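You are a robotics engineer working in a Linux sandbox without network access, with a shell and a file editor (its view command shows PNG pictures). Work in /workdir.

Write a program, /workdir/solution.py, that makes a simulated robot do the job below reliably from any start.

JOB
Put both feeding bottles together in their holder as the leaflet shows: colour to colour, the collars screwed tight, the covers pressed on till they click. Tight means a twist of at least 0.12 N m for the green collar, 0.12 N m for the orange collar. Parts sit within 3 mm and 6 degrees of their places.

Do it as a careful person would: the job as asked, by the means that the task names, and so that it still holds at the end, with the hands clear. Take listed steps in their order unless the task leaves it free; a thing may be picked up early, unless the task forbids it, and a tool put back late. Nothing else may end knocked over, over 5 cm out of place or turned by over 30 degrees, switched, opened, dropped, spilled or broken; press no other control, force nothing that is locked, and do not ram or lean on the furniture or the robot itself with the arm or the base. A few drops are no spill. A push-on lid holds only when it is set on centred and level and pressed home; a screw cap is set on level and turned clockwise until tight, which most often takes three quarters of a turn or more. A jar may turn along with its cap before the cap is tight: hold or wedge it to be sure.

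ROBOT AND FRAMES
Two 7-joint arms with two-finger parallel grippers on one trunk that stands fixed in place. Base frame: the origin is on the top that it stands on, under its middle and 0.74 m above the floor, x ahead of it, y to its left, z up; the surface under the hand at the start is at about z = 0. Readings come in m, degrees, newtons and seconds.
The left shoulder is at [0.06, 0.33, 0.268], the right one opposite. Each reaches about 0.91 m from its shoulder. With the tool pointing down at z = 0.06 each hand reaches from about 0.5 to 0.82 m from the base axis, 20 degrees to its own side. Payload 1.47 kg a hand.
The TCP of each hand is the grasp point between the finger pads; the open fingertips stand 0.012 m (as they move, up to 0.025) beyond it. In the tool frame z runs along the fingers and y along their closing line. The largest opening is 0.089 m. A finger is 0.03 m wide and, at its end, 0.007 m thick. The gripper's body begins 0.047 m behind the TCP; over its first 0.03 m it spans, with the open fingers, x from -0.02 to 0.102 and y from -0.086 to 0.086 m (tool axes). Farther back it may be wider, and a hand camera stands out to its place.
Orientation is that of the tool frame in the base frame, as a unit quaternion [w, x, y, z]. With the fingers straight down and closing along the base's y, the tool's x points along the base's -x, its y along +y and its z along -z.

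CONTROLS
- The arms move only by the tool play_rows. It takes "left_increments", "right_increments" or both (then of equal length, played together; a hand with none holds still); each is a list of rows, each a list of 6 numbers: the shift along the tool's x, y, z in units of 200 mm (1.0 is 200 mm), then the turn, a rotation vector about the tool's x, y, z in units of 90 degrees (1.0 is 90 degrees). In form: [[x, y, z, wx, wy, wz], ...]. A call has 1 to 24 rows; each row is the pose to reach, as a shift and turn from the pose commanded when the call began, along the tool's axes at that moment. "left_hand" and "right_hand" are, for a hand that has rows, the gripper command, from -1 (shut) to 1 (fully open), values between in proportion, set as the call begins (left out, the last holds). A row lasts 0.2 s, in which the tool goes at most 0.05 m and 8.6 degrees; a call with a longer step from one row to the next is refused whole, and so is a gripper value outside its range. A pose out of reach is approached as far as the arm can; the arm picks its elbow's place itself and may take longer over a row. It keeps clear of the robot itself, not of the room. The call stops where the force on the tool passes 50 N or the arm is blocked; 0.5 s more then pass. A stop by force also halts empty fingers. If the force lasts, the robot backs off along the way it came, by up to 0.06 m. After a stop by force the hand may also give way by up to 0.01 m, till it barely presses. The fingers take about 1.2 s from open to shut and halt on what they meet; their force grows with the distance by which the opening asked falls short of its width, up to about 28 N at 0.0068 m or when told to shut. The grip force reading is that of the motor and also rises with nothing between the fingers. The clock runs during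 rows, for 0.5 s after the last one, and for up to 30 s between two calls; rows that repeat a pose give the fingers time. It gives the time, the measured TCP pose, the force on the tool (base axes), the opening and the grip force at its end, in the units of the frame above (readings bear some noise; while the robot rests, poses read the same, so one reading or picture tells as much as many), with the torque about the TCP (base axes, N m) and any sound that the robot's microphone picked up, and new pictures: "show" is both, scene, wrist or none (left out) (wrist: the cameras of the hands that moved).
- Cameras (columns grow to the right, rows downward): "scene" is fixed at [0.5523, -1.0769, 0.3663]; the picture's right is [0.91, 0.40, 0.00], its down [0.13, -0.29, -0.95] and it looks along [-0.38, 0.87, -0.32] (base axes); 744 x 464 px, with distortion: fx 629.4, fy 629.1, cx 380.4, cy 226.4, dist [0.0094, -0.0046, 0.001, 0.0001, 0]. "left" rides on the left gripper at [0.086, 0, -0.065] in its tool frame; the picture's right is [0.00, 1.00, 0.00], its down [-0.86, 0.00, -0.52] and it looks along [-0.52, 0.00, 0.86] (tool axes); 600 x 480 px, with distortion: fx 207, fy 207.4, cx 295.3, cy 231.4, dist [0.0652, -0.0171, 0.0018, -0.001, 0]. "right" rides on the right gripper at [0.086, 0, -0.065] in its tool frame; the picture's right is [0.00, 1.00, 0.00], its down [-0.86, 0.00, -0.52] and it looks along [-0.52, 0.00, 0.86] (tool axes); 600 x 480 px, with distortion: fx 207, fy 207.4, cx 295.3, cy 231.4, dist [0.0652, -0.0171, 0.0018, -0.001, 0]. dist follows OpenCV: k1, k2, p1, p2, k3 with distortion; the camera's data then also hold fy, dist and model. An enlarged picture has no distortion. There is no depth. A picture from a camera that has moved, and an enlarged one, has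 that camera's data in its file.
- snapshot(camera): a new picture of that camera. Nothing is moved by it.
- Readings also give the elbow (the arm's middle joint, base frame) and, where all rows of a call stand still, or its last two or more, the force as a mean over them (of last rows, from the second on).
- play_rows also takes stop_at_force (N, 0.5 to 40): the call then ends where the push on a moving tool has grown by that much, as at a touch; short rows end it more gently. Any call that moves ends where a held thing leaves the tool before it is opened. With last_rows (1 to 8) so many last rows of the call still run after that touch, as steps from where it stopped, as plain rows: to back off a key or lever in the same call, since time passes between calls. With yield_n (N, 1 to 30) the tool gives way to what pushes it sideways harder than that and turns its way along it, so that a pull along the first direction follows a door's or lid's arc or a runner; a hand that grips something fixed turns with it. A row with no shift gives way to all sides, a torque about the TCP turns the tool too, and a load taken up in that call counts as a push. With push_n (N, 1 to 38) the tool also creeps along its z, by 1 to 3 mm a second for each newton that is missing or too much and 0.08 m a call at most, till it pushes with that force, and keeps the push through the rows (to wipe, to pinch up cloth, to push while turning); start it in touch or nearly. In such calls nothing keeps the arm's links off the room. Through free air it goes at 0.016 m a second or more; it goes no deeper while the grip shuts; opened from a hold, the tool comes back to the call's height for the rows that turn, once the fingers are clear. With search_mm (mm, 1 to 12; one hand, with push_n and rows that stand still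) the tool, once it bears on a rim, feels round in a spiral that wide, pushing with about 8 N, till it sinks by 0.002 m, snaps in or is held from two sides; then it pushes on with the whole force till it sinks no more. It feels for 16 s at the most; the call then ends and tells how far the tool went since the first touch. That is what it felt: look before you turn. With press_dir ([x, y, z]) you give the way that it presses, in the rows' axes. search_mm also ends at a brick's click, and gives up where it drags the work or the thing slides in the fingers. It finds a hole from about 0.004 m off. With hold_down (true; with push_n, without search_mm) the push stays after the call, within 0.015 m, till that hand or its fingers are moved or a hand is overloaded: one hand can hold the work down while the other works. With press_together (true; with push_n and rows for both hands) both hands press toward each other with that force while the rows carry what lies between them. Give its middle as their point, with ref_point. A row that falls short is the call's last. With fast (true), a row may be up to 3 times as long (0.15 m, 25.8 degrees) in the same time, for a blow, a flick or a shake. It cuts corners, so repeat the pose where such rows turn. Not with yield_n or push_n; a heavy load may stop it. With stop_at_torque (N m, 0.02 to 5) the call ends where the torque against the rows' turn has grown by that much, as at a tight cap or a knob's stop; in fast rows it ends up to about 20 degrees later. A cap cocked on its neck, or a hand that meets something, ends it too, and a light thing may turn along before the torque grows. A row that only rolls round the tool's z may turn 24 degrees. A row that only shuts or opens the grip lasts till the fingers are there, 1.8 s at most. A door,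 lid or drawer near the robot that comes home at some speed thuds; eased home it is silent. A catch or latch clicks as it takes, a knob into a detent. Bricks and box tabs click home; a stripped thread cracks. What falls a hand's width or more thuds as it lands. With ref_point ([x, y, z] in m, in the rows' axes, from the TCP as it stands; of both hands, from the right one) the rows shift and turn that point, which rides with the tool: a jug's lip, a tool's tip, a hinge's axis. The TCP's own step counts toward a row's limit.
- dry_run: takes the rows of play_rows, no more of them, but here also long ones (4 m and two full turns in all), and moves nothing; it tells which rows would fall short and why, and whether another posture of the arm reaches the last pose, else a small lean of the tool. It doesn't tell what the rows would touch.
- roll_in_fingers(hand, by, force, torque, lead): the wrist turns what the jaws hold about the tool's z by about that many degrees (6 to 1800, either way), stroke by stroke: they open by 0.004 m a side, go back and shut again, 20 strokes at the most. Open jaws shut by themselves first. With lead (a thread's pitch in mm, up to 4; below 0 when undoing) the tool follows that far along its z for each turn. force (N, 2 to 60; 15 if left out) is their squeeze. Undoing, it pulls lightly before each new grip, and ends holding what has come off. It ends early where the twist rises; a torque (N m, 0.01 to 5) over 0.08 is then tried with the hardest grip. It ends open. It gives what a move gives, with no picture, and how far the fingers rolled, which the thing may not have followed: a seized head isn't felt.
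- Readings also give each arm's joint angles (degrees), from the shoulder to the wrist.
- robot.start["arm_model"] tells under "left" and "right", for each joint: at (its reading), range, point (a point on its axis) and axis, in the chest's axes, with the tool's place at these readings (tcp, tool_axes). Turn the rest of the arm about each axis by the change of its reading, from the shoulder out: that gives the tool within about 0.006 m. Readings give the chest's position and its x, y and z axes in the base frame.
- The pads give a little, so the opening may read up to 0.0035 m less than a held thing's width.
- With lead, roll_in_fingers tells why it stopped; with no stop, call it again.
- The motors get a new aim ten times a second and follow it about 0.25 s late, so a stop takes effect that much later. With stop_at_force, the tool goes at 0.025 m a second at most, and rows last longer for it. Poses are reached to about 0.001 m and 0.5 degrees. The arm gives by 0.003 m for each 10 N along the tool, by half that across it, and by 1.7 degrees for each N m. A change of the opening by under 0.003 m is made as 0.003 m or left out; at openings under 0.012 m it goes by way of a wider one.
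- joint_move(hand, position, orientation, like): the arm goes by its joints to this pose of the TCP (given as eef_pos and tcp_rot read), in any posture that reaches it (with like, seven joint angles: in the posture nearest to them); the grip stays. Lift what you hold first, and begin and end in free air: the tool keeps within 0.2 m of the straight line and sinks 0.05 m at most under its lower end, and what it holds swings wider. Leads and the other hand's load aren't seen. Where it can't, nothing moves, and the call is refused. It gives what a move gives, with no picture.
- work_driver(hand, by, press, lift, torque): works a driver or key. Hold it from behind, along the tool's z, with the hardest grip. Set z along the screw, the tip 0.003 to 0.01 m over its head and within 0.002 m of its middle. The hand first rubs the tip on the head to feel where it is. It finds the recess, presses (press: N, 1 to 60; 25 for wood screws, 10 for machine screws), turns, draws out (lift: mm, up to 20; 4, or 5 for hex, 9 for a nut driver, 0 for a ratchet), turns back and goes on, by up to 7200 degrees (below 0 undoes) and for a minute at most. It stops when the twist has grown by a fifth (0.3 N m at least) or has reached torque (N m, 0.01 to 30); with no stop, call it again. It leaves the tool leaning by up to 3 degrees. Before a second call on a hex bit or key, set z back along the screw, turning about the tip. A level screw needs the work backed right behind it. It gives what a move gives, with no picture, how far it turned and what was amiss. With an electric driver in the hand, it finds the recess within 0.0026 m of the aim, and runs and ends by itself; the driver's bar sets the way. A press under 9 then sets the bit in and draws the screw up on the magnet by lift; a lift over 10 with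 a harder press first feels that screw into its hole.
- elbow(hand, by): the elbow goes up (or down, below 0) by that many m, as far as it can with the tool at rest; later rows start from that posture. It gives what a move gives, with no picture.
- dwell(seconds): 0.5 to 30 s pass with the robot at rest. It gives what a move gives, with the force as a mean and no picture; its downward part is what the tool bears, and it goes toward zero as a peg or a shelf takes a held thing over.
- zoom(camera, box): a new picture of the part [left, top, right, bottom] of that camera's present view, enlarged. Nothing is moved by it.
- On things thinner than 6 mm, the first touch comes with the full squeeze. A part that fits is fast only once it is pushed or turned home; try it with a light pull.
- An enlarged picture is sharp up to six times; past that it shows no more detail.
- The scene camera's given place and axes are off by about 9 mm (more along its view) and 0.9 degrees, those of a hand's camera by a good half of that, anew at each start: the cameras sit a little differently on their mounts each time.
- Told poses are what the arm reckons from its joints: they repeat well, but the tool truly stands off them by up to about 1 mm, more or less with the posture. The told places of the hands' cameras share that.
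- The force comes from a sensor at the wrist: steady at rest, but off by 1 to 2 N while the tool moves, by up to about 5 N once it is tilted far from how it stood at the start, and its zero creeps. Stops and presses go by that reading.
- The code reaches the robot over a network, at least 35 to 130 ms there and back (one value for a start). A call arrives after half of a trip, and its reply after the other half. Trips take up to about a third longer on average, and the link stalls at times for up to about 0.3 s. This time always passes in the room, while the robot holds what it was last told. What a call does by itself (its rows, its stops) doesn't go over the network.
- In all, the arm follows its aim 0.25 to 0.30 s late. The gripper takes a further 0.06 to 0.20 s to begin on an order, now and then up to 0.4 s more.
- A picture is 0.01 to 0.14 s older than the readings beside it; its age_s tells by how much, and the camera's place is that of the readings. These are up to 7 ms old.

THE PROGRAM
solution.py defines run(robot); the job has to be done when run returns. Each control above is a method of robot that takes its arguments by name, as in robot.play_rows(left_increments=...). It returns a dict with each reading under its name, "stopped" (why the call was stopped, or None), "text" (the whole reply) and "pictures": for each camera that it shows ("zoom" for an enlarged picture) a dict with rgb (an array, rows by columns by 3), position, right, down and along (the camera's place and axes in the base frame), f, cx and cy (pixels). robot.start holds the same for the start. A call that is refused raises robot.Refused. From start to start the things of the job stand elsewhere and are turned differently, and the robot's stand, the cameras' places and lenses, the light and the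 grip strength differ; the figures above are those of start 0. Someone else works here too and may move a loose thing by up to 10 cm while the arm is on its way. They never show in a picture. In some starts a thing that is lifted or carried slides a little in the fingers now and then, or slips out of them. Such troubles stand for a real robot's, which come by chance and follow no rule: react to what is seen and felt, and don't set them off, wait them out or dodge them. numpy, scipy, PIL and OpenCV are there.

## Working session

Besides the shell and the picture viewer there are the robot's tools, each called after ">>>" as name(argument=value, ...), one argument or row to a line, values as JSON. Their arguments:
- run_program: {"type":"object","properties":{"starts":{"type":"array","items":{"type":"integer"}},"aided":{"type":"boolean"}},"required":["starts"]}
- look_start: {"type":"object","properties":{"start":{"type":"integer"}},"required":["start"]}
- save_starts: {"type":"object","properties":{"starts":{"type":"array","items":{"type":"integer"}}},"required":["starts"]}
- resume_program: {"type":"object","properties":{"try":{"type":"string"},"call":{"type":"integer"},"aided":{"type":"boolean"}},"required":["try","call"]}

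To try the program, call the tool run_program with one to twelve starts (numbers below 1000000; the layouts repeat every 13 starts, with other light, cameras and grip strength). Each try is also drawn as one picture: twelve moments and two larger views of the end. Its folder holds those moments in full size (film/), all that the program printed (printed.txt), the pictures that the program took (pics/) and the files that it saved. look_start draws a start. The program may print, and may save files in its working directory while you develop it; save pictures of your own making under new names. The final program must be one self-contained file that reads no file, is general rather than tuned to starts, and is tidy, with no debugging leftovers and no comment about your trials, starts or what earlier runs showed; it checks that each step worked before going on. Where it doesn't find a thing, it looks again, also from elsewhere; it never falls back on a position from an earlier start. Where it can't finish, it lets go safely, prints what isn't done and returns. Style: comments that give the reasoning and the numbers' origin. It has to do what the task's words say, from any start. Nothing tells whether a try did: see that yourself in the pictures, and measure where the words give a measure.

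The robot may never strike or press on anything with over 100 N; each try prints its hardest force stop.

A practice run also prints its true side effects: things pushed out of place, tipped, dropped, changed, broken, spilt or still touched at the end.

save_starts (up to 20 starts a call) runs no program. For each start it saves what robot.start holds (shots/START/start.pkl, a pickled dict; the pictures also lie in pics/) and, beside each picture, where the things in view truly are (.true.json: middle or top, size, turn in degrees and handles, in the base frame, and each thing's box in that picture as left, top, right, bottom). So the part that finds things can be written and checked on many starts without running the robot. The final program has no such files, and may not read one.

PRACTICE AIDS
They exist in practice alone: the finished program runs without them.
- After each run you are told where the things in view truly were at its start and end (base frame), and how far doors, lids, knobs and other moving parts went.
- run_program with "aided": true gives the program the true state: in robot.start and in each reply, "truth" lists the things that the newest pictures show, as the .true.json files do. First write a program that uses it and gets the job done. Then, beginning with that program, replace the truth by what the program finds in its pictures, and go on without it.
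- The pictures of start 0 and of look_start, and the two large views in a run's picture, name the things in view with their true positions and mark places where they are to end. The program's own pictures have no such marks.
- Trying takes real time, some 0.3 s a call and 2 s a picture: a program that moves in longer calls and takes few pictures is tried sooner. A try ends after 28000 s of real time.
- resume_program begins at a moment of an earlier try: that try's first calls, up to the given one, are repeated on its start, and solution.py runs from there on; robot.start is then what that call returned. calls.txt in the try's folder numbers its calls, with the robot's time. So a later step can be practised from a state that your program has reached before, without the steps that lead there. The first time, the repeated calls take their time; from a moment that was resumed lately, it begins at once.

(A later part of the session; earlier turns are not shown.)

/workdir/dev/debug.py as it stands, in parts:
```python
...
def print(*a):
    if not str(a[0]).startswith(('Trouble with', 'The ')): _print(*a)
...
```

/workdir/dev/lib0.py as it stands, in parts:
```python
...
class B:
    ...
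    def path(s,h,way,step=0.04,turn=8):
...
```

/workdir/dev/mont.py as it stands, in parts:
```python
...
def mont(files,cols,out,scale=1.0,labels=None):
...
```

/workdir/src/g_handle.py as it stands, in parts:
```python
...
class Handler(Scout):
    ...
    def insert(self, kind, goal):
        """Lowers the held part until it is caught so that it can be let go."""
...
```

>>> run_program(
  starts=[134,123,124,125,126,127],
)

```text
start 134: the program ran to its end; ended at 430 s after 321 calls; force stops 0; side effects: none; picture: runs/061_start134/film.png
truly, at the start (base frame, m): bottle holder middle [0.251, -0.285, 0.017], turned -53.0 degrees; green feeding bottle middle [0.192, -0.081, 0.056], turned -45.0 degrees; vent tube middle [0.322, -0.195, 0.059], turned -45.0 degrees; teat middle [0.159, -0.15, 0.021], turned -18.0 degrees; orange feeding bottle middle [0.404, -0.364, 0.056], turned -47.0 degrees; vent tube middle [0.371, -0.244, 0.059], turned -45.0 degrees; teat middle [0.26, -0.461, 0.021], turned -79.0 degrees; green collar middle [0.012, -0.091, 0.011], turned 44.0 degrees; green teat cover middle [0.113, -0.015, 0.023], turned 34.0 degrees; orange collar middle [0.4, -0.517, 0.011], turned 15.0 degrees; orange teat cover middle [0.445, -0.428, 0.023], turned 61.0 degrees; feeding bottle leaflet middle [0.444, -0.08, 0.133], turned -50.0 degrees; drying stand middle [0.346, -0.219, 0.022], turned -45.0 degrees
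truly, at the end (base frame, m): bottle holder middle [0.251, -0.286, 0.017], turned -52.0 degrees; green feeding bottle middle [0.217, -0.242, 0.064], turned -106.0 degrees; vent tube middle [0.218, -0.242, 0.083], turned -70.0 degrees; orange feeding bottle middle [0.286, -0.329, 0.064], turned -77.0 degrees; vent tube middle [0.287, -0.329, 0.083], turned -91.0 degrees; green collar middle [0.217, -0.242, 0.121], turned 137.0 degrees; green teat cover middle [0.217, -0.242, 0.149], turned -16.0 degrees; orange collar middle [0.286, -0.329, 0.121], turned -171.0 degrees; orange teat cover middle [0.286, -0.329, 0.149], turned 75.0 degrees; tea set leaflet middle [0.257, 0.54, 0.133], turned 135.0 degrees; drying stand middle [0.346, -0.219, 0.022], turned -45.0 degrees
The green collar is tight, at 0.30 N m.
The orange collar is tight, at 0.30 N m.
The green cover has clicked on.
The orange cover has clicked on.
Both bottles are put together.

start 123: the program ran to its end; ended at 468 s after 393 calls; force stops 0; side effects: none; picture: runs/061_start123/film.png
truly, at the start (base frame, m): bottle holder middle [0.151, -0.243, 0.017], turned -52.0 degrees; green feeding bottle middle [0.135, -0.046, 0.056], turned -56.0 degrees; vent tube middle [0.189, -0.123, 0.059], turned -50.0 degrees; teat middle [0.007, -0.138, 0.021], turned -61.0 degrees; orange feeding bottle middle [0.359, -0.226, 0.056], turned -78.0 degrees; vent tube middle [0.234, -0.177, 0.059], turned -50.0 degrees; teat middle [0.184, -0.427, 0.021], turned -70.0 degrees; green collar middle [-0.033, -0.205, 0.011], turned 26.0 degrees; green teat cover middle [0.109, 0.041, 0.023], turned 21.0 degrees; orange collar middle [0.373, -0.471, 0.011], turned 81.0 degrees; orange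 teat cover middle [0.413, -0.387, 0.023], turned 41.0 degrees; feeding bottle leaflet middle [0.384, 0.027, 0.133], turned -36.0 degrees; drying stand middle [0.211, -0.15, 0.022], turned -50.0 degrees
truly, at the end (base frame, m): bottle holder middle [0.154, -0.244, 0.017], turned -53.0 degrees; green feeding bottle middle [0.121, -0.199, 0.064], turned 9.0 degrees; vent tube middle [0.121, -0.198, 0.083], turned -103.0 degrees; orange feeding bottle middle [0.187, -0.287, 0.064], turned -97.0 degrees; vent tube middle [0.186, -0.287, 0.083], turned -94.0 degrees; green collar middle [0.121, -0.199, 0.121], turned 80.0 degrees; green teat cover middle [0.121, -0.199, 0.149], turned 3.0 degrees; orange collar middle [0.187, -0.287, 0.121], turned -78.0 degrees; orange teat cover middle [0.187, -0.287, 0.149], turned 64.0 degrees
The green collar is tight, at 0.30 N m.
The orange collar is tight, at 0.30 N m.
The green cover has clicked on.
The orange cover has clicked on.
Both bottles are put together.

start 124: the program ran to its end; ended at 441 s after 349 calls; force stops 0; side effects: none; picture: runs/061_start124/film.png
truly, at the start (base frame, m): bottle holder middle [0.217, -0.294, 0.017], turned -34.0 degrees; green feeding bottle middle [0.19, -0.08, 0.056], turned -60.0 degrees; vent tube middle [0.324, -0.225, 0.059], turned -32.0 degrees; teat middle [0.11, -0.152, 0.021], turned -20.0 degrees; orange feeding bottle middle [0.399, -0.371, 0.056], turned -65.0 degrees; vent tube middle [0.384, -0.262, 0.059], turned -32.0 degrees; teat middle [0.37, -0.442, 0.021], turned -56.0 degrees; green collar middle [0.034, -0.118, 0.011], turned 45.0 degrees; green teat cover middle [0.127, -0.009, 0.023], turned 21.0 degrees; orange collar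 middle [0.337, -0.563, 0.011], turned 63.0 degrees; orange teat cover middle [0.489, -0.555, 0.023], turned 18.0 degrees; feeding bottle leaflet middle [0.537, -0.149, 0.133], turned -56.0 degrees; drying stand middle [0.354, -0.244, 0.022], turned -32.0 degrees
truly, at the end (base frame, m): bottle holder middle [0.219, -0.294, 0.017], turned -35.0 degrees; green feeding bottle middle [0.174, -0.262, 0.064], turned -64.0 degrees; vent tube middle [0.175, -0.262, 0.083], turned -20.0 degrees; orange feeding bottle middle [0.265, -0.325, 0.064], turned -75.0 degrees; vent tube middle [0.265, -0.324, 0.083], turned -64.0 degrees; teat middle [0.265, -0.324, 0.144], turned -55.0 degrees; green collar middle [0.174, -0.262, 0.121], turned 155.0 degrees; green teat cover middle [0.174, -0.262, 0.149], turned -26.0 degrees; orange collar middle [0.265, -0.325, 0.121], turned -93.0 degrees; orange teat cover middle [0.265, -0.325, 0.149], turned 46.0 degrees; tea set leaflet middle [0.257, 0.54, 0.133], turned 135.0 degrees; drying stand middle [0.353, -0.244, 0.022], turned -32.0 degrees
The green collar is tight, at 0.30 N m.
The orange collar is tight, at 0.30 N m.
The green cover has clicked on.
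The orange cover has clicked on.
Both bottles are put together.

start 125: the program ran to its end; ended at 421 s after 327 calls; force stops 0; side effects: none; picture: runs/061_start125/film.png
truly, at the start (base frame, m): bottle holder middle [0.271, -0.319, 0.017], turned -42.0 degrees; green feeding bottle middle [0.24, -0.064, 0.056], turned -25.0 degrees; vent tube middle [0.285, -0.153, 0.059], turned -47.0 degrees; teat middle [0.138, -0.167, 0.021], turned -81.0 degrees; orange feeding bottle middle [0.461, -0.387, 0.056], turned -60.0 degrees; vent tube middle [0.332, -0.204, 0.059], turned -47.0 degrees; teat middle [0.216, -0.473, 0.021], turned -28.0 degrees; green collar middle [0.028, -0.152, 0.011], turned 60.0 degrees; green teat cover middle [0.191, 0.021, 0.023], turned 72.0 degrees; orange collar middle [0.258, -0.534, 0.011], turned 50.0 degrees; orange teat cover middle [0.42, -0.555, 0.023], turned 38.0 degrees; feeding bottle leaflet middle [0.555, -0.156, 0.133], turned -39.0 degrees; drying stand middle [0.309, -0.178, 0.022], turned -47.0 degrees
truly, at the end (base frame, m): bottle holder middle [0.271, -0.318, 0.017], turned -43.0 degrees; green feeding bottle middle [0.231, -0.281, 0.064], turned -71.0 degrees; vent tube middle [0.231, -0.281, 0.083], turned -60.0 degrees; orange feeding bottle middle [0.312, -0.355, 0.064], turned -108.0 degrees; vent tube middle [0.312, -0.355, 0.083], turned -136.0 degrees; green collar middle [0.231, -0.281, 0.121], turned 134.0 degrees; green teat cover middle [0.231, -0.281, 0.149], turned 30.0 degrees; orange collar middle [0.312, -0.355, 0.121], turned -141.0 degrees; orange teat cover middle [0.312, -0.355, 0.149], turned 68.0 degrees; tea set leaflet middle [0.257, 0.54, 0.133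], turned 135.0 degrees
The green collar is tight, at 0.30 N m.
The orange collar is tight, at 0.30 N m.
The green cover has clicked on.
The orange cover has clicked on.
Both bottles are put together.

start 126: the program ran to its end; ended at 463 s after 366 calls; force stops 0; side effects: none; picture: runs/061_start126/film.png
truly, at the start (base frame, m): bottle holder middle [0.221, -0.303, 0.017], turned -44.0 degrees; green feeding bottle middle [0.131, -0.085, 0.056], turned -52.0 degrees; vent tube middle [0.251, -0.194, 0.059], turned -45.0 degrees; teat middle [0.105, -0.198, 0.021], turned -56.0 degrees; orange feeding bottle middle [0.388, -0.354, 0.056], turned -68.0 degrees; vent tube middle [0.301, -0.244, 0.059], turned -45.0 degrees; teat middle [0.184, -0.399, 0.021], turned -12.0 degrees; green collar middle [-0.088, -0.279, 0.011], turned 44.0 degrees; green teat cover middle [0.019, -0.157, 0.023], turned 47.0 degrees; orange collar middle [0.334, -0.607, 0.011], turned 37.0 degrees; orange teat cover middle [0.312, -0.452, 0.023], turned 76.0 degrees; feeding bottle leaflet middle [0.408, -0.127, 0.133], turned -47.0 degrees; drying stand middle [0.276, -0.219, 0.022], turned -45.0 degrees
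truly, at the end (base frame, m): bottle holder middle [0.221, -0.301, 0.017], turned -45.0 degrees; green feeding bottle middle [0.183, -0.261, 0.064], turned -65.0 degrees; vent tube middle [0.182, -0.261, 0.083], turned -14.0 degrees; orange feeding bottle middle [0.26, -0.34, 0.064], turned -120.0 degrees; vent tube middle [0.26, -0.34, 0.083], turned -135.0 degrees; green collar middle [0.183, -0.261, 0.121], turned 123.0 degrees; green teat cover middle [0.183, -0.261, 0.149], turned -29.0 degrees; orange collar middle [0.26, -0.34, 0.121], turned -179.0 degrees; orange teat cover middle [0.26, -0.34, 0.149], turned 105.0 degrees; tea set leaflet middle [0.186, 0.54, 0.133], turned 135.0 degrees; feeding bottle leaflet middle [0.408, -0.127, 0.133], turned -47.0 degrees
The green collar is tight, at 0.30 N m.
The orange collar is tight, at 0.30 N m.
The green cover has clicked on.
The orange cover has clicked on.
Both bottles are put together.

start 127: the program ran to its end; ended at 539 s after 417 calls; force stops 0; side effects: none; picture: runs/061_start127/film.png
truly, at the start (base frame, m): bottle holder middle [0.249, -0.301, 0.017], turned -52.0 degrees; green feeding bottle middle [0.181, -0.104, 0.056], turned -45.0 degrees; vent tube middle [0.338, -0.211, 0.059], turned -28.0 degrees; teat middle [0.083, -0.211, 0.021], turned -39.0 degrees; orange feeding bottle middle [0.488, -0.38, 0.056], turned -25.0 degrees; vent tube middle [0.4, -0.244, 0.059], turned -28.0 degrees; teat middle [0.345, -0.409, 0.021], turned -55.0 degrees; green collar middle [0.006, -0.175, 0.011], turned 30.0 degrees; green teat cover middle [0.176, 0.0, 0.023], turned 49.0 degrees; orange collar middle [0.331, -0.595, 0.011], turned 56.0 degrees; orange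 teat cover middle [0.38, -0.481, 0.023], turned 35.0 degrees; feeding bottle leaflet middle [0.481, -0.085, 0.133], turned -48.0 degrees; drying stand middle [0.369, -0.228, 0.022], turned -28.0 degrees
truly, at the end (base frame, m): bottle holder middle [0.253, -0.303, 0.017], turned -52.0 degrees; green feeding bottle middle [0.219, -0.259, 0.064], turned -47.0 degrees; vent tube middle [0.219, -0.259, 0.083], turned -19.0 degrees; orange feeding bottle middle [0.287, -0.346, 0.064], turned -32.0 degrees; vent tube middle [0.287, -0.346, 0.083], turned -50.0 degrees; teat middle [0.287, -0.347, 0.144], turned -84.0 degrees; green collar middle [0.219, -0.259, 0.121], turned 119.0 degrees; green teat cover middle [0.219, -0.259, 0.149], turned 11.0 degrees; orange collar middle [0.287, -0.346, 0.121], turned -120.0 degrees; orange teat cover middle [0.287, -0.346, 0.149], turned 27.0 degrees; tea set leaflet middle [0.257, 0.54, 0.133], turned 135.0 degrees; drying stand middle [0.369, -0.228, 0.022], turned -28.0 degrees
Trouble with the teat of the orange bottle: the teat of the orange bottle does not sit right.
The green collar is tight, at 0.30 N m.
The orange collar is tight, at 0.30 N m.
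Trouble with the green cover: the green cover is not where it was.
The green cover has clicked on.
The orange cover has clicked on.
Both bottles are put together.
```

```bash
cd /workdir; cmp solution.py out/final_v3.py && echo "solution.py is the clean v3"; ls runs/061_start127/pics | tail -5; cat runs/061_start127/printed.txt; cat dev/mont.py; head -5 runs/061_start127/calls.txt
```

```text
solution.py is the clean v3
449_zoom.png
453_zoom.json
453_zoom.png
458_zoom.json
458_zoom.png
Trouble with the teat of the orange bottle: the teat of the orange bottle does not sit right.
The green collar is tight, at 0.30 N m.
The orange collar is tight, at 0.30 N m.
Trouble with the green cover: the green cover is not where it was.
The green cover has clicked on.
The orange cover has clicked on.
Both bottles are put together.
import sys,cv2,numpy as np
def mont(files,cols,out,scale=1.0,labels=None):
    ims=[cv2.imread(f) if isinstance(f,str) else f for f in files]
    h=max(i.shape[0] for i in ims); w=max(i.shape[1] for i in ims)
    rows=(len(ims)+cols-1)//cols
    M=np.zeros((rows*h,cols*w,3),np.uint8)
    for k,i in enumerate(ims):
        i=i.copy()
        if labels: cv2.putText(i,str(labels[k]),(5,22),0,0.7,(0,255,255),2)
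        M[k//cols*h:k//cols*h+i.shape[0],k%cols*w:k%cols*w+i.shape[1]]=i
    if scale!=1: M=cv2.resize(M,None,fx=scale,fy=scale,interpolation=cv2.INTER_AREA if scale<1 else cv2.INTER_CUBIC)
    cv2.imwrite(out,M)
if __name__=='__main__':
    mont(sys.argv[4:],int(sys.argv[2]),sys.argv[1],float(sys.argv[3]),[f.split('/')[-1][:-4] for f in sys.argv[4:]])
1 3.6 s play_rows
2 4.6 s play_rows
3 8.2 s joint_move
4 9.2 s play_rows
5 9.3 s snapshot
```

```bash
cd /workdir; cat > dev/ends.py <<'E'
import sys,glob
sys.path.insert(0,'/workdir/dev')
from mont import mont
F=[];L=[]
for run in sys.argv[1:]:
    fs=sorted(glob.glob(f'/workdir/runs/{run}/pics/*.png'),key=lambda f:int(f.split('/')[-1].split('_')[0]))
    for i in (-13,-9,-5,-1): F.append(fs[i]); L.append(run[9:]+':'+fs[i].split('/')[-1][:3])
mont(F,8,'/workdir/out/ends.png',0.36,L)
E
python3 dev/ends.py 061_start134 061_start123 061_start124 061_start125 061_start126 061_start127
```

```text
(no output)
```

View /workdir/out/ends.png

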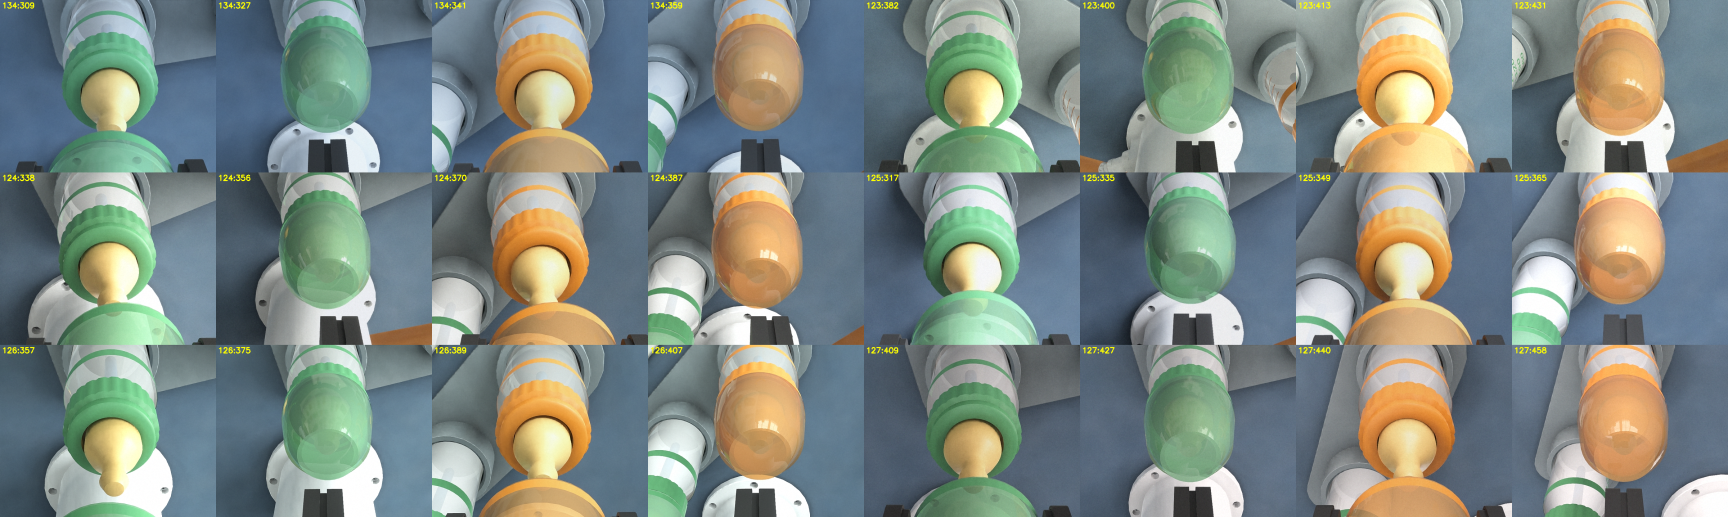

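```bash
cd /workdir; cat src/a_*.py src/c_*.py; grep -niE "#.*\b(start [0-9]|trial|tries|run[s]? |earlier|practice|tested|showed|debug)" solution.py
```

```text
"""Puts two feeding bottles together in their holder, in the leaflet's order.

The right arm does the work and the left one keeps out of its way. Wide pictures from the hand camera
show where things stand. All parts are round, so each is then measured by fitting its outline to an
enlarged picture; the same fit calibrates the camera, tells whether a part has slid in the fingers and
checks that it sits right once it is let go. Bottles, vent tubes, teats, collars and covers are set on
in turn. A collar is screwed down until the wrist feels the twist, a cover is pressed until it clicks.
When a step fails, the table is looked over again; a part that has fallen is found and righted.
"""

from collections import Counter, namedtuple
from itertools import islice, product, takewhile

import cv2
import numpy as np
from scipy.optimize import least_squares
from scipy.spatial.transform import Rotation

MM = 1e-3
UP = np.array([0.0, 0.0, 1.0])


# ---------------------------------------------------------------- geometry
# A pose is a 4 x 4 matrix; lengths are in metres and angles in degrees.

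def pose_of(position, rotation=np.eye(3)):
    pose = np.eye(4)
    pose[:3, :3], pose[:3, 3] = rotation, position
    return pose


def turn(axis_times_degrees):
    return Rotation.from_rotvec(axis_times_degrees, degrees=True).as_matrix()


def apply(pose, points):
    return points @ pose[:3, :3].T + pose[:3, 3]


def at_height(position, z):
    return np.array([position[0], position[1], z])


def heading(degrees):
    return np.array([np.cos(np.radians(degrees)), np.sin(np.radians(degrees)), 0.0])


def bearing(vector):
    return np.degrees(np.arctan2(vector[1], vector[0]))


def apart(a, b):
    """Distance on the table's plane."""
    return float(np.hypot(a[0] - b[0], a[1] - b[1]))


def wrap(degrees):
    return (degrees + 180) % 360 - 180


def tilt_of(pose):
    return np.degrees(np.arccos(np.clip(pose[2, 2], -1, 1)))


def ramp(value, low, high):
    return np.clip((value - low) / (high - low), 0, 1)


def unit(vectors):
    return vectors / np.maximum(np.linalg.norm(vectors, axis=-1, keepdims=True), 1e-12)


def ray_hits_box(eye, points, low, high):
    """Whether the way from the eye to each point leads through an axis-aligned box."""
    way = points - eye
    way = np.where(np.abs(way) < 1e-9, 1e-9, way)
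    a, b = (np.asarray(low) - eye) / way, (np.asarray(high) - eye) / way
    enter, leave = np.minimum(a, b).max(-1), np.maximum(a, b).min(-1)
    return (enter < leave) & (enter < 1) & (leave > 0)


def fingertip(opening):
    """How far the fingertips stand beyond the TCP: they swing on 55 mm links, hinged 9 mm off the pad."""
    def drop(w):
        return np.sqrt(0.055 ** 2 - (w / 2 - 0.009) ** 2)
    return 0.012 + drop(opening) - drop(0.089)


class Solid:
    """A round part. Profile and rings are (radius, height) in mm; rings are edges seen inside its outline."""

    def __init__(self, profile, rings=(), above=-1.0):
        self.profile = np.array(profile, float) * MM
        self.rings = np.array(rings, float).reshape(-1, 2) * MM
        self.radius, self.height = self.profile.max(0)
        self.above = above * MM
        self.skin = np.array([r * heading(a) + z * UP for r, z in self.profile for a in range(0, 360, 30)])
        self.shell = np.r_[self.skin, self.surface(np.arange(0, self.height / MM, 4))]      # the same, closer set

    def radius_at(self, heights):
        return np.interp(heights, self.profile[:, 1], self.profile[:, 0], left=0, right=0)

    def surface(self, heights):
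        """Points all round the wall at those heights (mm)."""
        return np.array([self.radius_at(z * MM) * heading(a) + z * MM * UP for z in heights for a in range(0, 360, 15)])

    def upper(self, above):
        """The same part where only what lies above that height (mm) is in sight."""
        return Solid(self.profile / MM, self.rings / MM, above)

    def edges(self, eye):
        """Points on the edges seen from the eye and each edge's direction, all in the part's frame."""
        reach, side = np.hypot(eye[0], eye[1]), np.arctan2(eye[1], eye[0])
        points, directions, outline = [], [], []

        def add(r, z, angle, direction, on_outline):
            points.append(np.c_[r * np.cos(angle), r * np.sin(angle), z + 0 * angle])
            directions.append(direction)
            outline.append(np.full(len(angle), on_outline))

        for circles, on_outline in ((self.profile, True), (self.rings, False)):
            for r, z in circles:
                angle = side + np.linspace(0, 2 * np.pi, int(r / (0.3 * MM)) + 4, endpoint=False)
                add(r, z, angle, np.c_[-np.sin(angle), np.cos(angle), 0 * angle], on_outline)
        # Along a wall the outline runs where the line of sight grazes it.
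        for (r0, z0), (r1, z1) in zip(self.profile, self.profile[1:]):
            count = int((z1 - z0) / (2 * MM))
            if count:
                slope = (r1 - r0) / (z1 - z0)
                cosine = (r0 + slope * (eye[2] - z0)) / max(reach, 1e-6)
                share = (np.arange(count) + 0.5) / count
                for sign in (-1, 1) if abs(cosine) < 1 else ():
                    angle = np.full(count, side + sign * np.arccos(cosine))
                    add(r0 + share * (r1 - r0), z0 + share * (z1 - z0), angle,
                        np.c_[slope * np.cos(angle), slope * np.sin(angle), np.ones(count)], True)
        points, directions, outline = map(np.concatenate, (points, directions, outline))
        # A ring must have none of the part before it, an outline none before or behind it.
        steps = np.geomspace(0.7 * MM, 0.11, 36)
        steps = np.r_[steps, -steps]
        line = points[:, None] + steps[:, None] * unit(eye - points)[:, None]
        inside = np.hypot(line[..., 0], line[..., 1]) < self.radius_at(line[..., 2]) - 0.05 * MM
        keep = ~inside[:, steps > 0].any(1) & ~(outline & inside.any(1)) & (points[:, 2] > self.above)
        return points[keep], directions[keep]

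    def hides(self, eye, points):
        """Whether the part stands between the eye and the points, all in the part's frame."""
        heights = np.linspace(0, self.height, int(self.height / (3 * MM)))
        way = points - eye
        share = (heights - eye[2]) / np.where(np.abs(way[:, 2:]) < 1e-9, 1e-9, way[:, 2:])
        off = np.hypot(eye[0] + share * way[:, :1], eye[1] + share * way[:, 1:2])
        return ((off < self.radius_at(heights) + 1.5 * MM) & (share > 0) & (share < 1)).any(1)


# The parts' sizes, measured in enlarged pictures.
BOTTLE = Solid([(23, 0), (26.1, 3.8), (26.1, 82.2), (18, 96.2), (18, 112.2)],
               rings=[(18, 112.2), (15.3, 112.2), (26.2, 7.9), (26.2, 17.4), (26.2, 74.2), (26.2, 81.9)])
VENT = Solid([(4, 0), (4, 62), (13.7, 80), (13.7, 87.9), (17.5, 88), (17.5, 91.1), (9, 91.2), (9, 99.5), (7.5, 101.1)],
             rings=[(2.9, 101.1), (7.5, 101.1), (17.5, 91.1)])
TEAT = Solid([(17.5, 0), (17.5, 2.6), (13.3, 2.7), (13.3, 13.3), (10.9, 19.5), (5.4, 25.4), (5, 31), (6.2, 36.1),
              (3.7, 41.1)], rings=[(17.5, 2.6)])
COLLAR = Solid([(23.3, 0), (23.3, 15.5), (20.9, 16.1), (20.9, 21.7)], rings=[(14.1, 21.7), (19.5, 0)])
COVER = Solid([(24.7, 0), (24.6, 10.5), (21, 34.3), (14, 45.7)], rings=[(14, 45.7)])
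SOCKET = Solid([(32.6, 0), (32.6, 34.2)], rings=[(32.6, 34.2), (28.8, 34.2)], above=30)


# ---------------------------------------------------------------- finding things on the table

BASE = np.array([0.06, -0.33, 0.0])     # the right arm's foot
MAST = np.zeros(3)
CELL = 4 * MM
GRID = np.stack(np.meshgrid(np.arange(-0.2, 0.88, CELL), np.arange(-0.92, 0.36, CELL), indexing="ij"), -1)
LEAFLET_WIDTH, LEAFLET_DEPTH, LEAFLET_HEIGHT = 0.42, 0.193, 0.265
SOCKET_PITCH = 0.11


def near_the_arm():
    """The cells within the arm's reach that the robot itself does not stand on."""
    from_base = np.linalg.norm(GRID - BASE[:2], axis=-1)
    return (from_base > 0.065) & (from_base < 0.8) & (np.linalg.norm(GRID - MAST[:2], axis=-1) > 0.06)


def table_colour(views):
    """The table fills most of the ground round the arm, so the median there is its colour."""
    ground = np.array([BASE + r * heading(a) for r in np.arange(0.1, 0.45, 0.02) for a in range(-30, 100, 3)])
    pixels = np.concatenate([sample(v.rgb, v.project(ground)[None])[0][v.sees(ground)] for v in views])
    for _ in range(3):
        colour = np.median(pixels, axis=0)
        off = np.ptp(np.log((pixels + 4) / (colour + 4)), axis=1)
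        pixels = pixels[off <= np.percentile(off, 75)]
    return colour


def colour_maps(view, table):
    """For each colour how surely each pixel has it. Ratios to the table's colour cancel light and cast."""
    ratio = np.log((cv2.GaussianBlur(view.rgb, (0, 0), 0.7) + 4) / (table + 4)).astype(np.float32)
    light = ratio[..., 1]
    # White things are 0.16 redder and 0.14 less blue than the table.
    red, blue = ratio[..., 0] - light - 0.16, ratio[..., 2] - light + 0.14
    burnt_out = ramp(view.rgb.min(-1), 225, 245)
    grey = np.maximum(ramp(np.hypot(red, blue), 0.15, 0.08), burnt_out)
    maps = {"green": ramp(np.minimum(-red, -blue), 0.02, 0.12),
            "orange": ramp(red - blue, 0.12, 0.3) * ramp(red, -0.08, 0.0),
            "blue": ramp(blue - red + 0.3 * np.minimum(light, 0.4), 0.42, 0.52),
            "grey": grey * ramp(light, -0.7, -0.4),
            "white": grey * ramp(light, -0.15, 0.15),
            "dark": ramp(light, -0.3, -0.7),
            "table": ramp(np.hypot(red + 0.16, blue - 0.14), 0.14, 0.09) * ramp(light, -0.9, -0.6)}
    return {name: values.astype(np.float32) for name, values in maps.items()}


def is_coloured(points, views, maps):
    """Whether points on a part have its colour. maps: for each view that colour's map, and how far a pixel counts."""
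    found, free = 0, 0
    for view, (colour, unclaimed) in zip(views, maps):
        pixels = view.project(points)[None]
        counts = sample(unclaimed, pixels)[0] * view.sees(points)
        found, free = found + counts @ sample(colour, pixels)[0], free + counts.sum()
    # Gloss and the part's own far side take away about half of it.
    return found / max(free, len(points) / 3) > 0.3


# What a part looks like from above: (colour, height, inner and outer radius in mm, share that is enough).
# A share of 0 means that the colour must be absent there.
def collar_marks(colour):
    return [(colour, 20, 15, 22, 0.8), ("dark", 22, 0, 10, 0.8), (colour, 11, 32, 38, 0)]


def cover_marks(colour):
    return [(colour, 42, 0, 12, 1), (colour, 15, 0, 22, 1), (colour, 20, 38, 44, 0)]


BOTTLE_MARKS = [("grey", 108, 0, 18, 0.8), ("grey", 45, 0, 24, 0.7), ("grey", 80, 40, 46, 0)]
TEAT_MARKS = [("orange", 3, 0, 15, 0.9), ("orange", 28, 0, 5, 0.9), ("orange", 10, 24, 30, 0)]
VENT_MARKS = [("blue", 91, 0, 16, 0.9), ("blue", 91, 24, 30, 0)]
SOCKET_MARKS = [("dark", 30, 0, 22, 0.6), ("grey", 34, 27, 33, 0.8), ("dark", 34, 28, 36, 0)]


def covered(view, shapes):
    """Which pixels lie within the outline of one of the shapes, each a set of points."""
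    mask = np.zeros(view.rgb.shape[:2], np.uint8)
    for points in shapes:
        cv2.fillConvexPoly(mask, cv2.convexHull(view.project(points).clip(-5000, 5000).astype(np.int32)), 1)
    return cv2.dilate(mask, np.ones((3, 3), np.uint8)) > 0


def cell_of(points):
    index = np.round((points[..., :2] - GRID[0, 0]) / CELL).astype(int).clip(0, np.array(GRID.shape[:2]) - 1)
    return index[..., 0], index[..., 1]


class Survey:
    """A few wide pictures, laid out on a grid over the table."""

    def __init__(self, views, table, hidden=None):
        self.views, self.table, self.hidden = views, table, hidden
        self.colours = [colour_maps(view, table) for view in views]
        self.layers = {}

    def layer(self, index, height):
        """Pixels of the grid lifted to that height (mm), and where the view sees it from near enough."""
        view = self.views[index]
        if (index, height) not in self.layers:
            if len(self.layers) > 30:
                self.layers.clear()
            points = np.dstack([GRID, np.full(GRID.shape[:2], height * MM)])
            coarse, eye = points[1::3, 1::3], view.camera[:3, 3]
            seen = view.sees(coarse) & (np.linalg.norm(coarse - eye, axis=-1) < 0.6)
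            if self.hidden is not None:
                seen &= ~self.hidden(eye, coarse)
            seen = cv2.resize(seen.astype(np.float32), GRID.shape[1::-1], interpolation=cv2.INTER_NEAREST)
            self.layers[index, height] = view.project(points).astype(np.float32), seen
        return self.layers[index, height]

    def share(self, index, colour_map, height, inner, outer):
        """How much of a ring round each cell has the colour in that view. Lengths are in mm."""
        pixels, seen = self.layer(index, round(height))
        line = np.arange(-15, 16) * CELL / MM
        radius = np.hypot(line, line[:, None])
        ring = ((radius >= inner) & (radius <= outer)).astype(np.float32)
        return cv2.filter2D(sample(colour_map, pixels) * seen, -1, ring / ring.sum()).clip(0, 1)

    def likeness(self, marks, foot):
        """For each cell, how much a part with these marks seems to stand there."""
        scores = []
        for index, colours in enumerate(self.colours):
            score = 1.0
            for colour, height, inner, outer, enough in marks:
                share = self.share(index, colours[colour], height + foot / MM, inner, outer)
                score = score * (np.minimum(share / enough, 1) if enough else 1 - share)
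            scores.append(score)
        # The two best views count: in the others the part may be hidden.
        return np.sort(scores, axis=0)[-2:].mean(0)

    def nearest_views(self, point):
        near = sorted(self.views, key=lambda view: apart(view.camera[:3, 3], point))
        return [view for view in near if view.sees(point[None])[0]][:2]

    def candidates(self, solid, marks, foot, allowed, count=4):
        """The likeliest places of a part as (merit, position), checked against its outline."""
        score = self.likeness(marks, foot) * allowed
        found = []
        for _ in range(count):
            cell = np.unravel_index(score.argmax(), score.shape)
            if score[cell] < 0.12:
                break
            near = self.nearest_views(at_height(GRID[cell], foot + solid.height))
            position, edges = fit_standing(near, solid, at_height(GRID[cell], foot), 0.008, self.hidden)
            found.append((score[cell] * max(edges, 0), position))
            score = score * (np.linalg.norm(GRID - GRID[cell], axis=-1) > 0.03)
        return sorted(found, key=lambda item: -item[0])

    def table_top(self):
        """The cells that lie well inside the table's edges."""
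        cells = np.argwhere(self.likeness([("table", 0, 0, 16, 1)], 0) > 0.9)
        top = cv2.fillConvexPoly(np.zeros(GRID.shape[:2], np.uint8), cv2.convexHull(cells[:, ::-1].astype(np.int32)), 1)
        return np.pad(top[1:-1, 1:-1], 1) > 0

    def patches(self, maps, allowed, count=4):
        """Points over the allowed cells where two views agree on a patch; `maps` tell which pixels count."""
        heights, scores = range(10, 170, 10), []
        for height in heights:
            shares = [self.share(index, colour_map, height, 0, 14) for index, colour_map in enumerate(maps)]
            # Low places come first: that is where things come to rest.
            scores.append(np.sqrt(np.sort(shares, axis=0)[-2:].prod(0)) * (1 - height / 600))
        scores, found = np.array(scores) * allowed, []
        while len(found) < count and scores.max() > 0.08:
            level, *cell = np.unravel_index(scores.argmax(), scores.shape)
            found.append(at_height(GRID[tuple(cell)], heights[level] * MM))
            scores *= np.linalg.norm(GRID - GRID[tuple(cell)], axis=-1) > 0.035
        return found

    def band_colour(self, position):
        """The colour that shows more on the two bands of a bottle that stands there."""
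        bands = position + np.array([0.026 * heading(a) + z * UP for a in range(0, 360, 15) for z in (0.012, 0.0775)])
        green = sum(sample(colours["green"] - colours["orange"], view.project(bands)[None])[0][view.sees(bands)].sum()
                    for view, colours in zip(self.views, self.colours))
        return "green" if green > 0 else "orange"

    def leaflet(self):
        """The middle of the leaflet's lower edge, with y pointing away behind it: white meets the table there."""
        layers = [self.layer(index, 4) for index in range(len(self.views))]
        white = sum(sample(colours["white"], pixels) * seen for colours, (pixels, seen) in zip(self.colours, layers))
        white = white / np.maximum(sum(seen for _, seen in layers), 1)
        line = np.arange(-64, 65) * CELL
        best = -1, None
        for angle in np.arange(-120, 30, 1.5):
            along = np.abs(line[:, None] * heading(angle)[0] + line * heading(angle)[1]) - LEAFLET_WIDTH / 2
            behind = line[:, None] * heading(angle + 90)[0] + line * heading(angle + 90)[1]
            strip = ramp(np.abs(behind), 0, CELL) * ramp(np.abs(behind), 0.018, 0.014) * (along < 0.04)
            kernel = strip * np.where((behind > 0) & (along < 0), 1, -1)
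            score = cv2.filter2D(white, -1, (kernel / strip.sum()).astype(np.float32))
            cell = np.unravel_index(score.argmax(), score.shape)
            if score[cell] > best[0]:
                best = score[cell], pose_of(at_height(GRID[cell], 0), turn(angle * UP))
        return best[1]


def leaflet_hides(leaflet, eye, points):
    slope = np.degrees(np.arctan2(LEAFLET_HEIGHT, LEAFLET_DEPTH))
    to_board = np.linalg.inv(leaflet @ pose_of(np.zeros(3), turn([slope, 0, 0])))
    return ray_hits_box(apply(to_board, eye), apply(to_board, points), [-LEAFLET_WIDTH / 2, 0.005, -0.01],
                        [LEAFLET_WIDTH / 2, np.hypot(LEAFLET_HEIGHT, LEAFLET_DEPTH), 0])


def calibrate(views, solid, position):
    """How the camera truly sits, from pictures of one part taken all round it, and each one's edge score then."""
    poses = [pose_of(fit_standing([view], solid, position, 0.022)[0]) for view in views]
    found = np.zeros(8)
    for _ in range(2):
        poses = [fit_edges([view], solid, pose, [0.01, 0.01, 0.01, 0, 0, 0]) for view, pose in zip(views, poses)]
        matches = [match_edges(view, solid, pose, 0.8 * MM) for view, pose in zip(views, poses)]

        def misfit(guess):
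            # The data sheet's tolerances (5 mm, half a degree) hold what the pictures leave open.
            place, parts = position + at_height(guess[6:] * MM, 0), [guess[:3] / 20, guess[3:6] / 2]
            for view, (points, pixels, normals, weights) in zip(views, matches):
                view.error = pose_of(guess[:3] * MM, turn(guess[3:6]))
                off = ((view.project(place + points) - pixels) * normals).sum(1)
                parts.append(weights * off / view.pixels_per_metre(place) / (5 * MM))
            return np.concatenate(parts)

        found = least_squares(misfit, found, loss="soft_l1", f_scale=0.1).x
        misfit(found)
        poses = [pose_of(position + at_height(found[6:] * MM, 0))] * len(views)
    return views[0].error, [edge_score([view], solid, poses[0])[0] for view in views]
125:        # Along a wall the outline runs where the line of sight grazes it.
711:        # A dry run takes 24 rows; the first ones, high up in the air, are thinned out if need be.
1013:        self.holder_seen = False    # whether they showed the holder
```

```bash
cd /workdir; python3 - <<'E'
import sys,glob
sys.path.insert(0,'dev')
from mont import mont
fs=sorted(glob.glob('runs/061_start127/pics/*.png'),key=lambda f:int(f.split('/')[-1].split('_')[0]))
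fs=[f for f in fs if not f.split('/')[-1].startswith('000')]
print(len(fs))
sel=fs[42:74]
mont(sel,8,'out/m1.png',0.34,[f.split('/')[-1][:3] for f in sel])
E
```

```text
104
```

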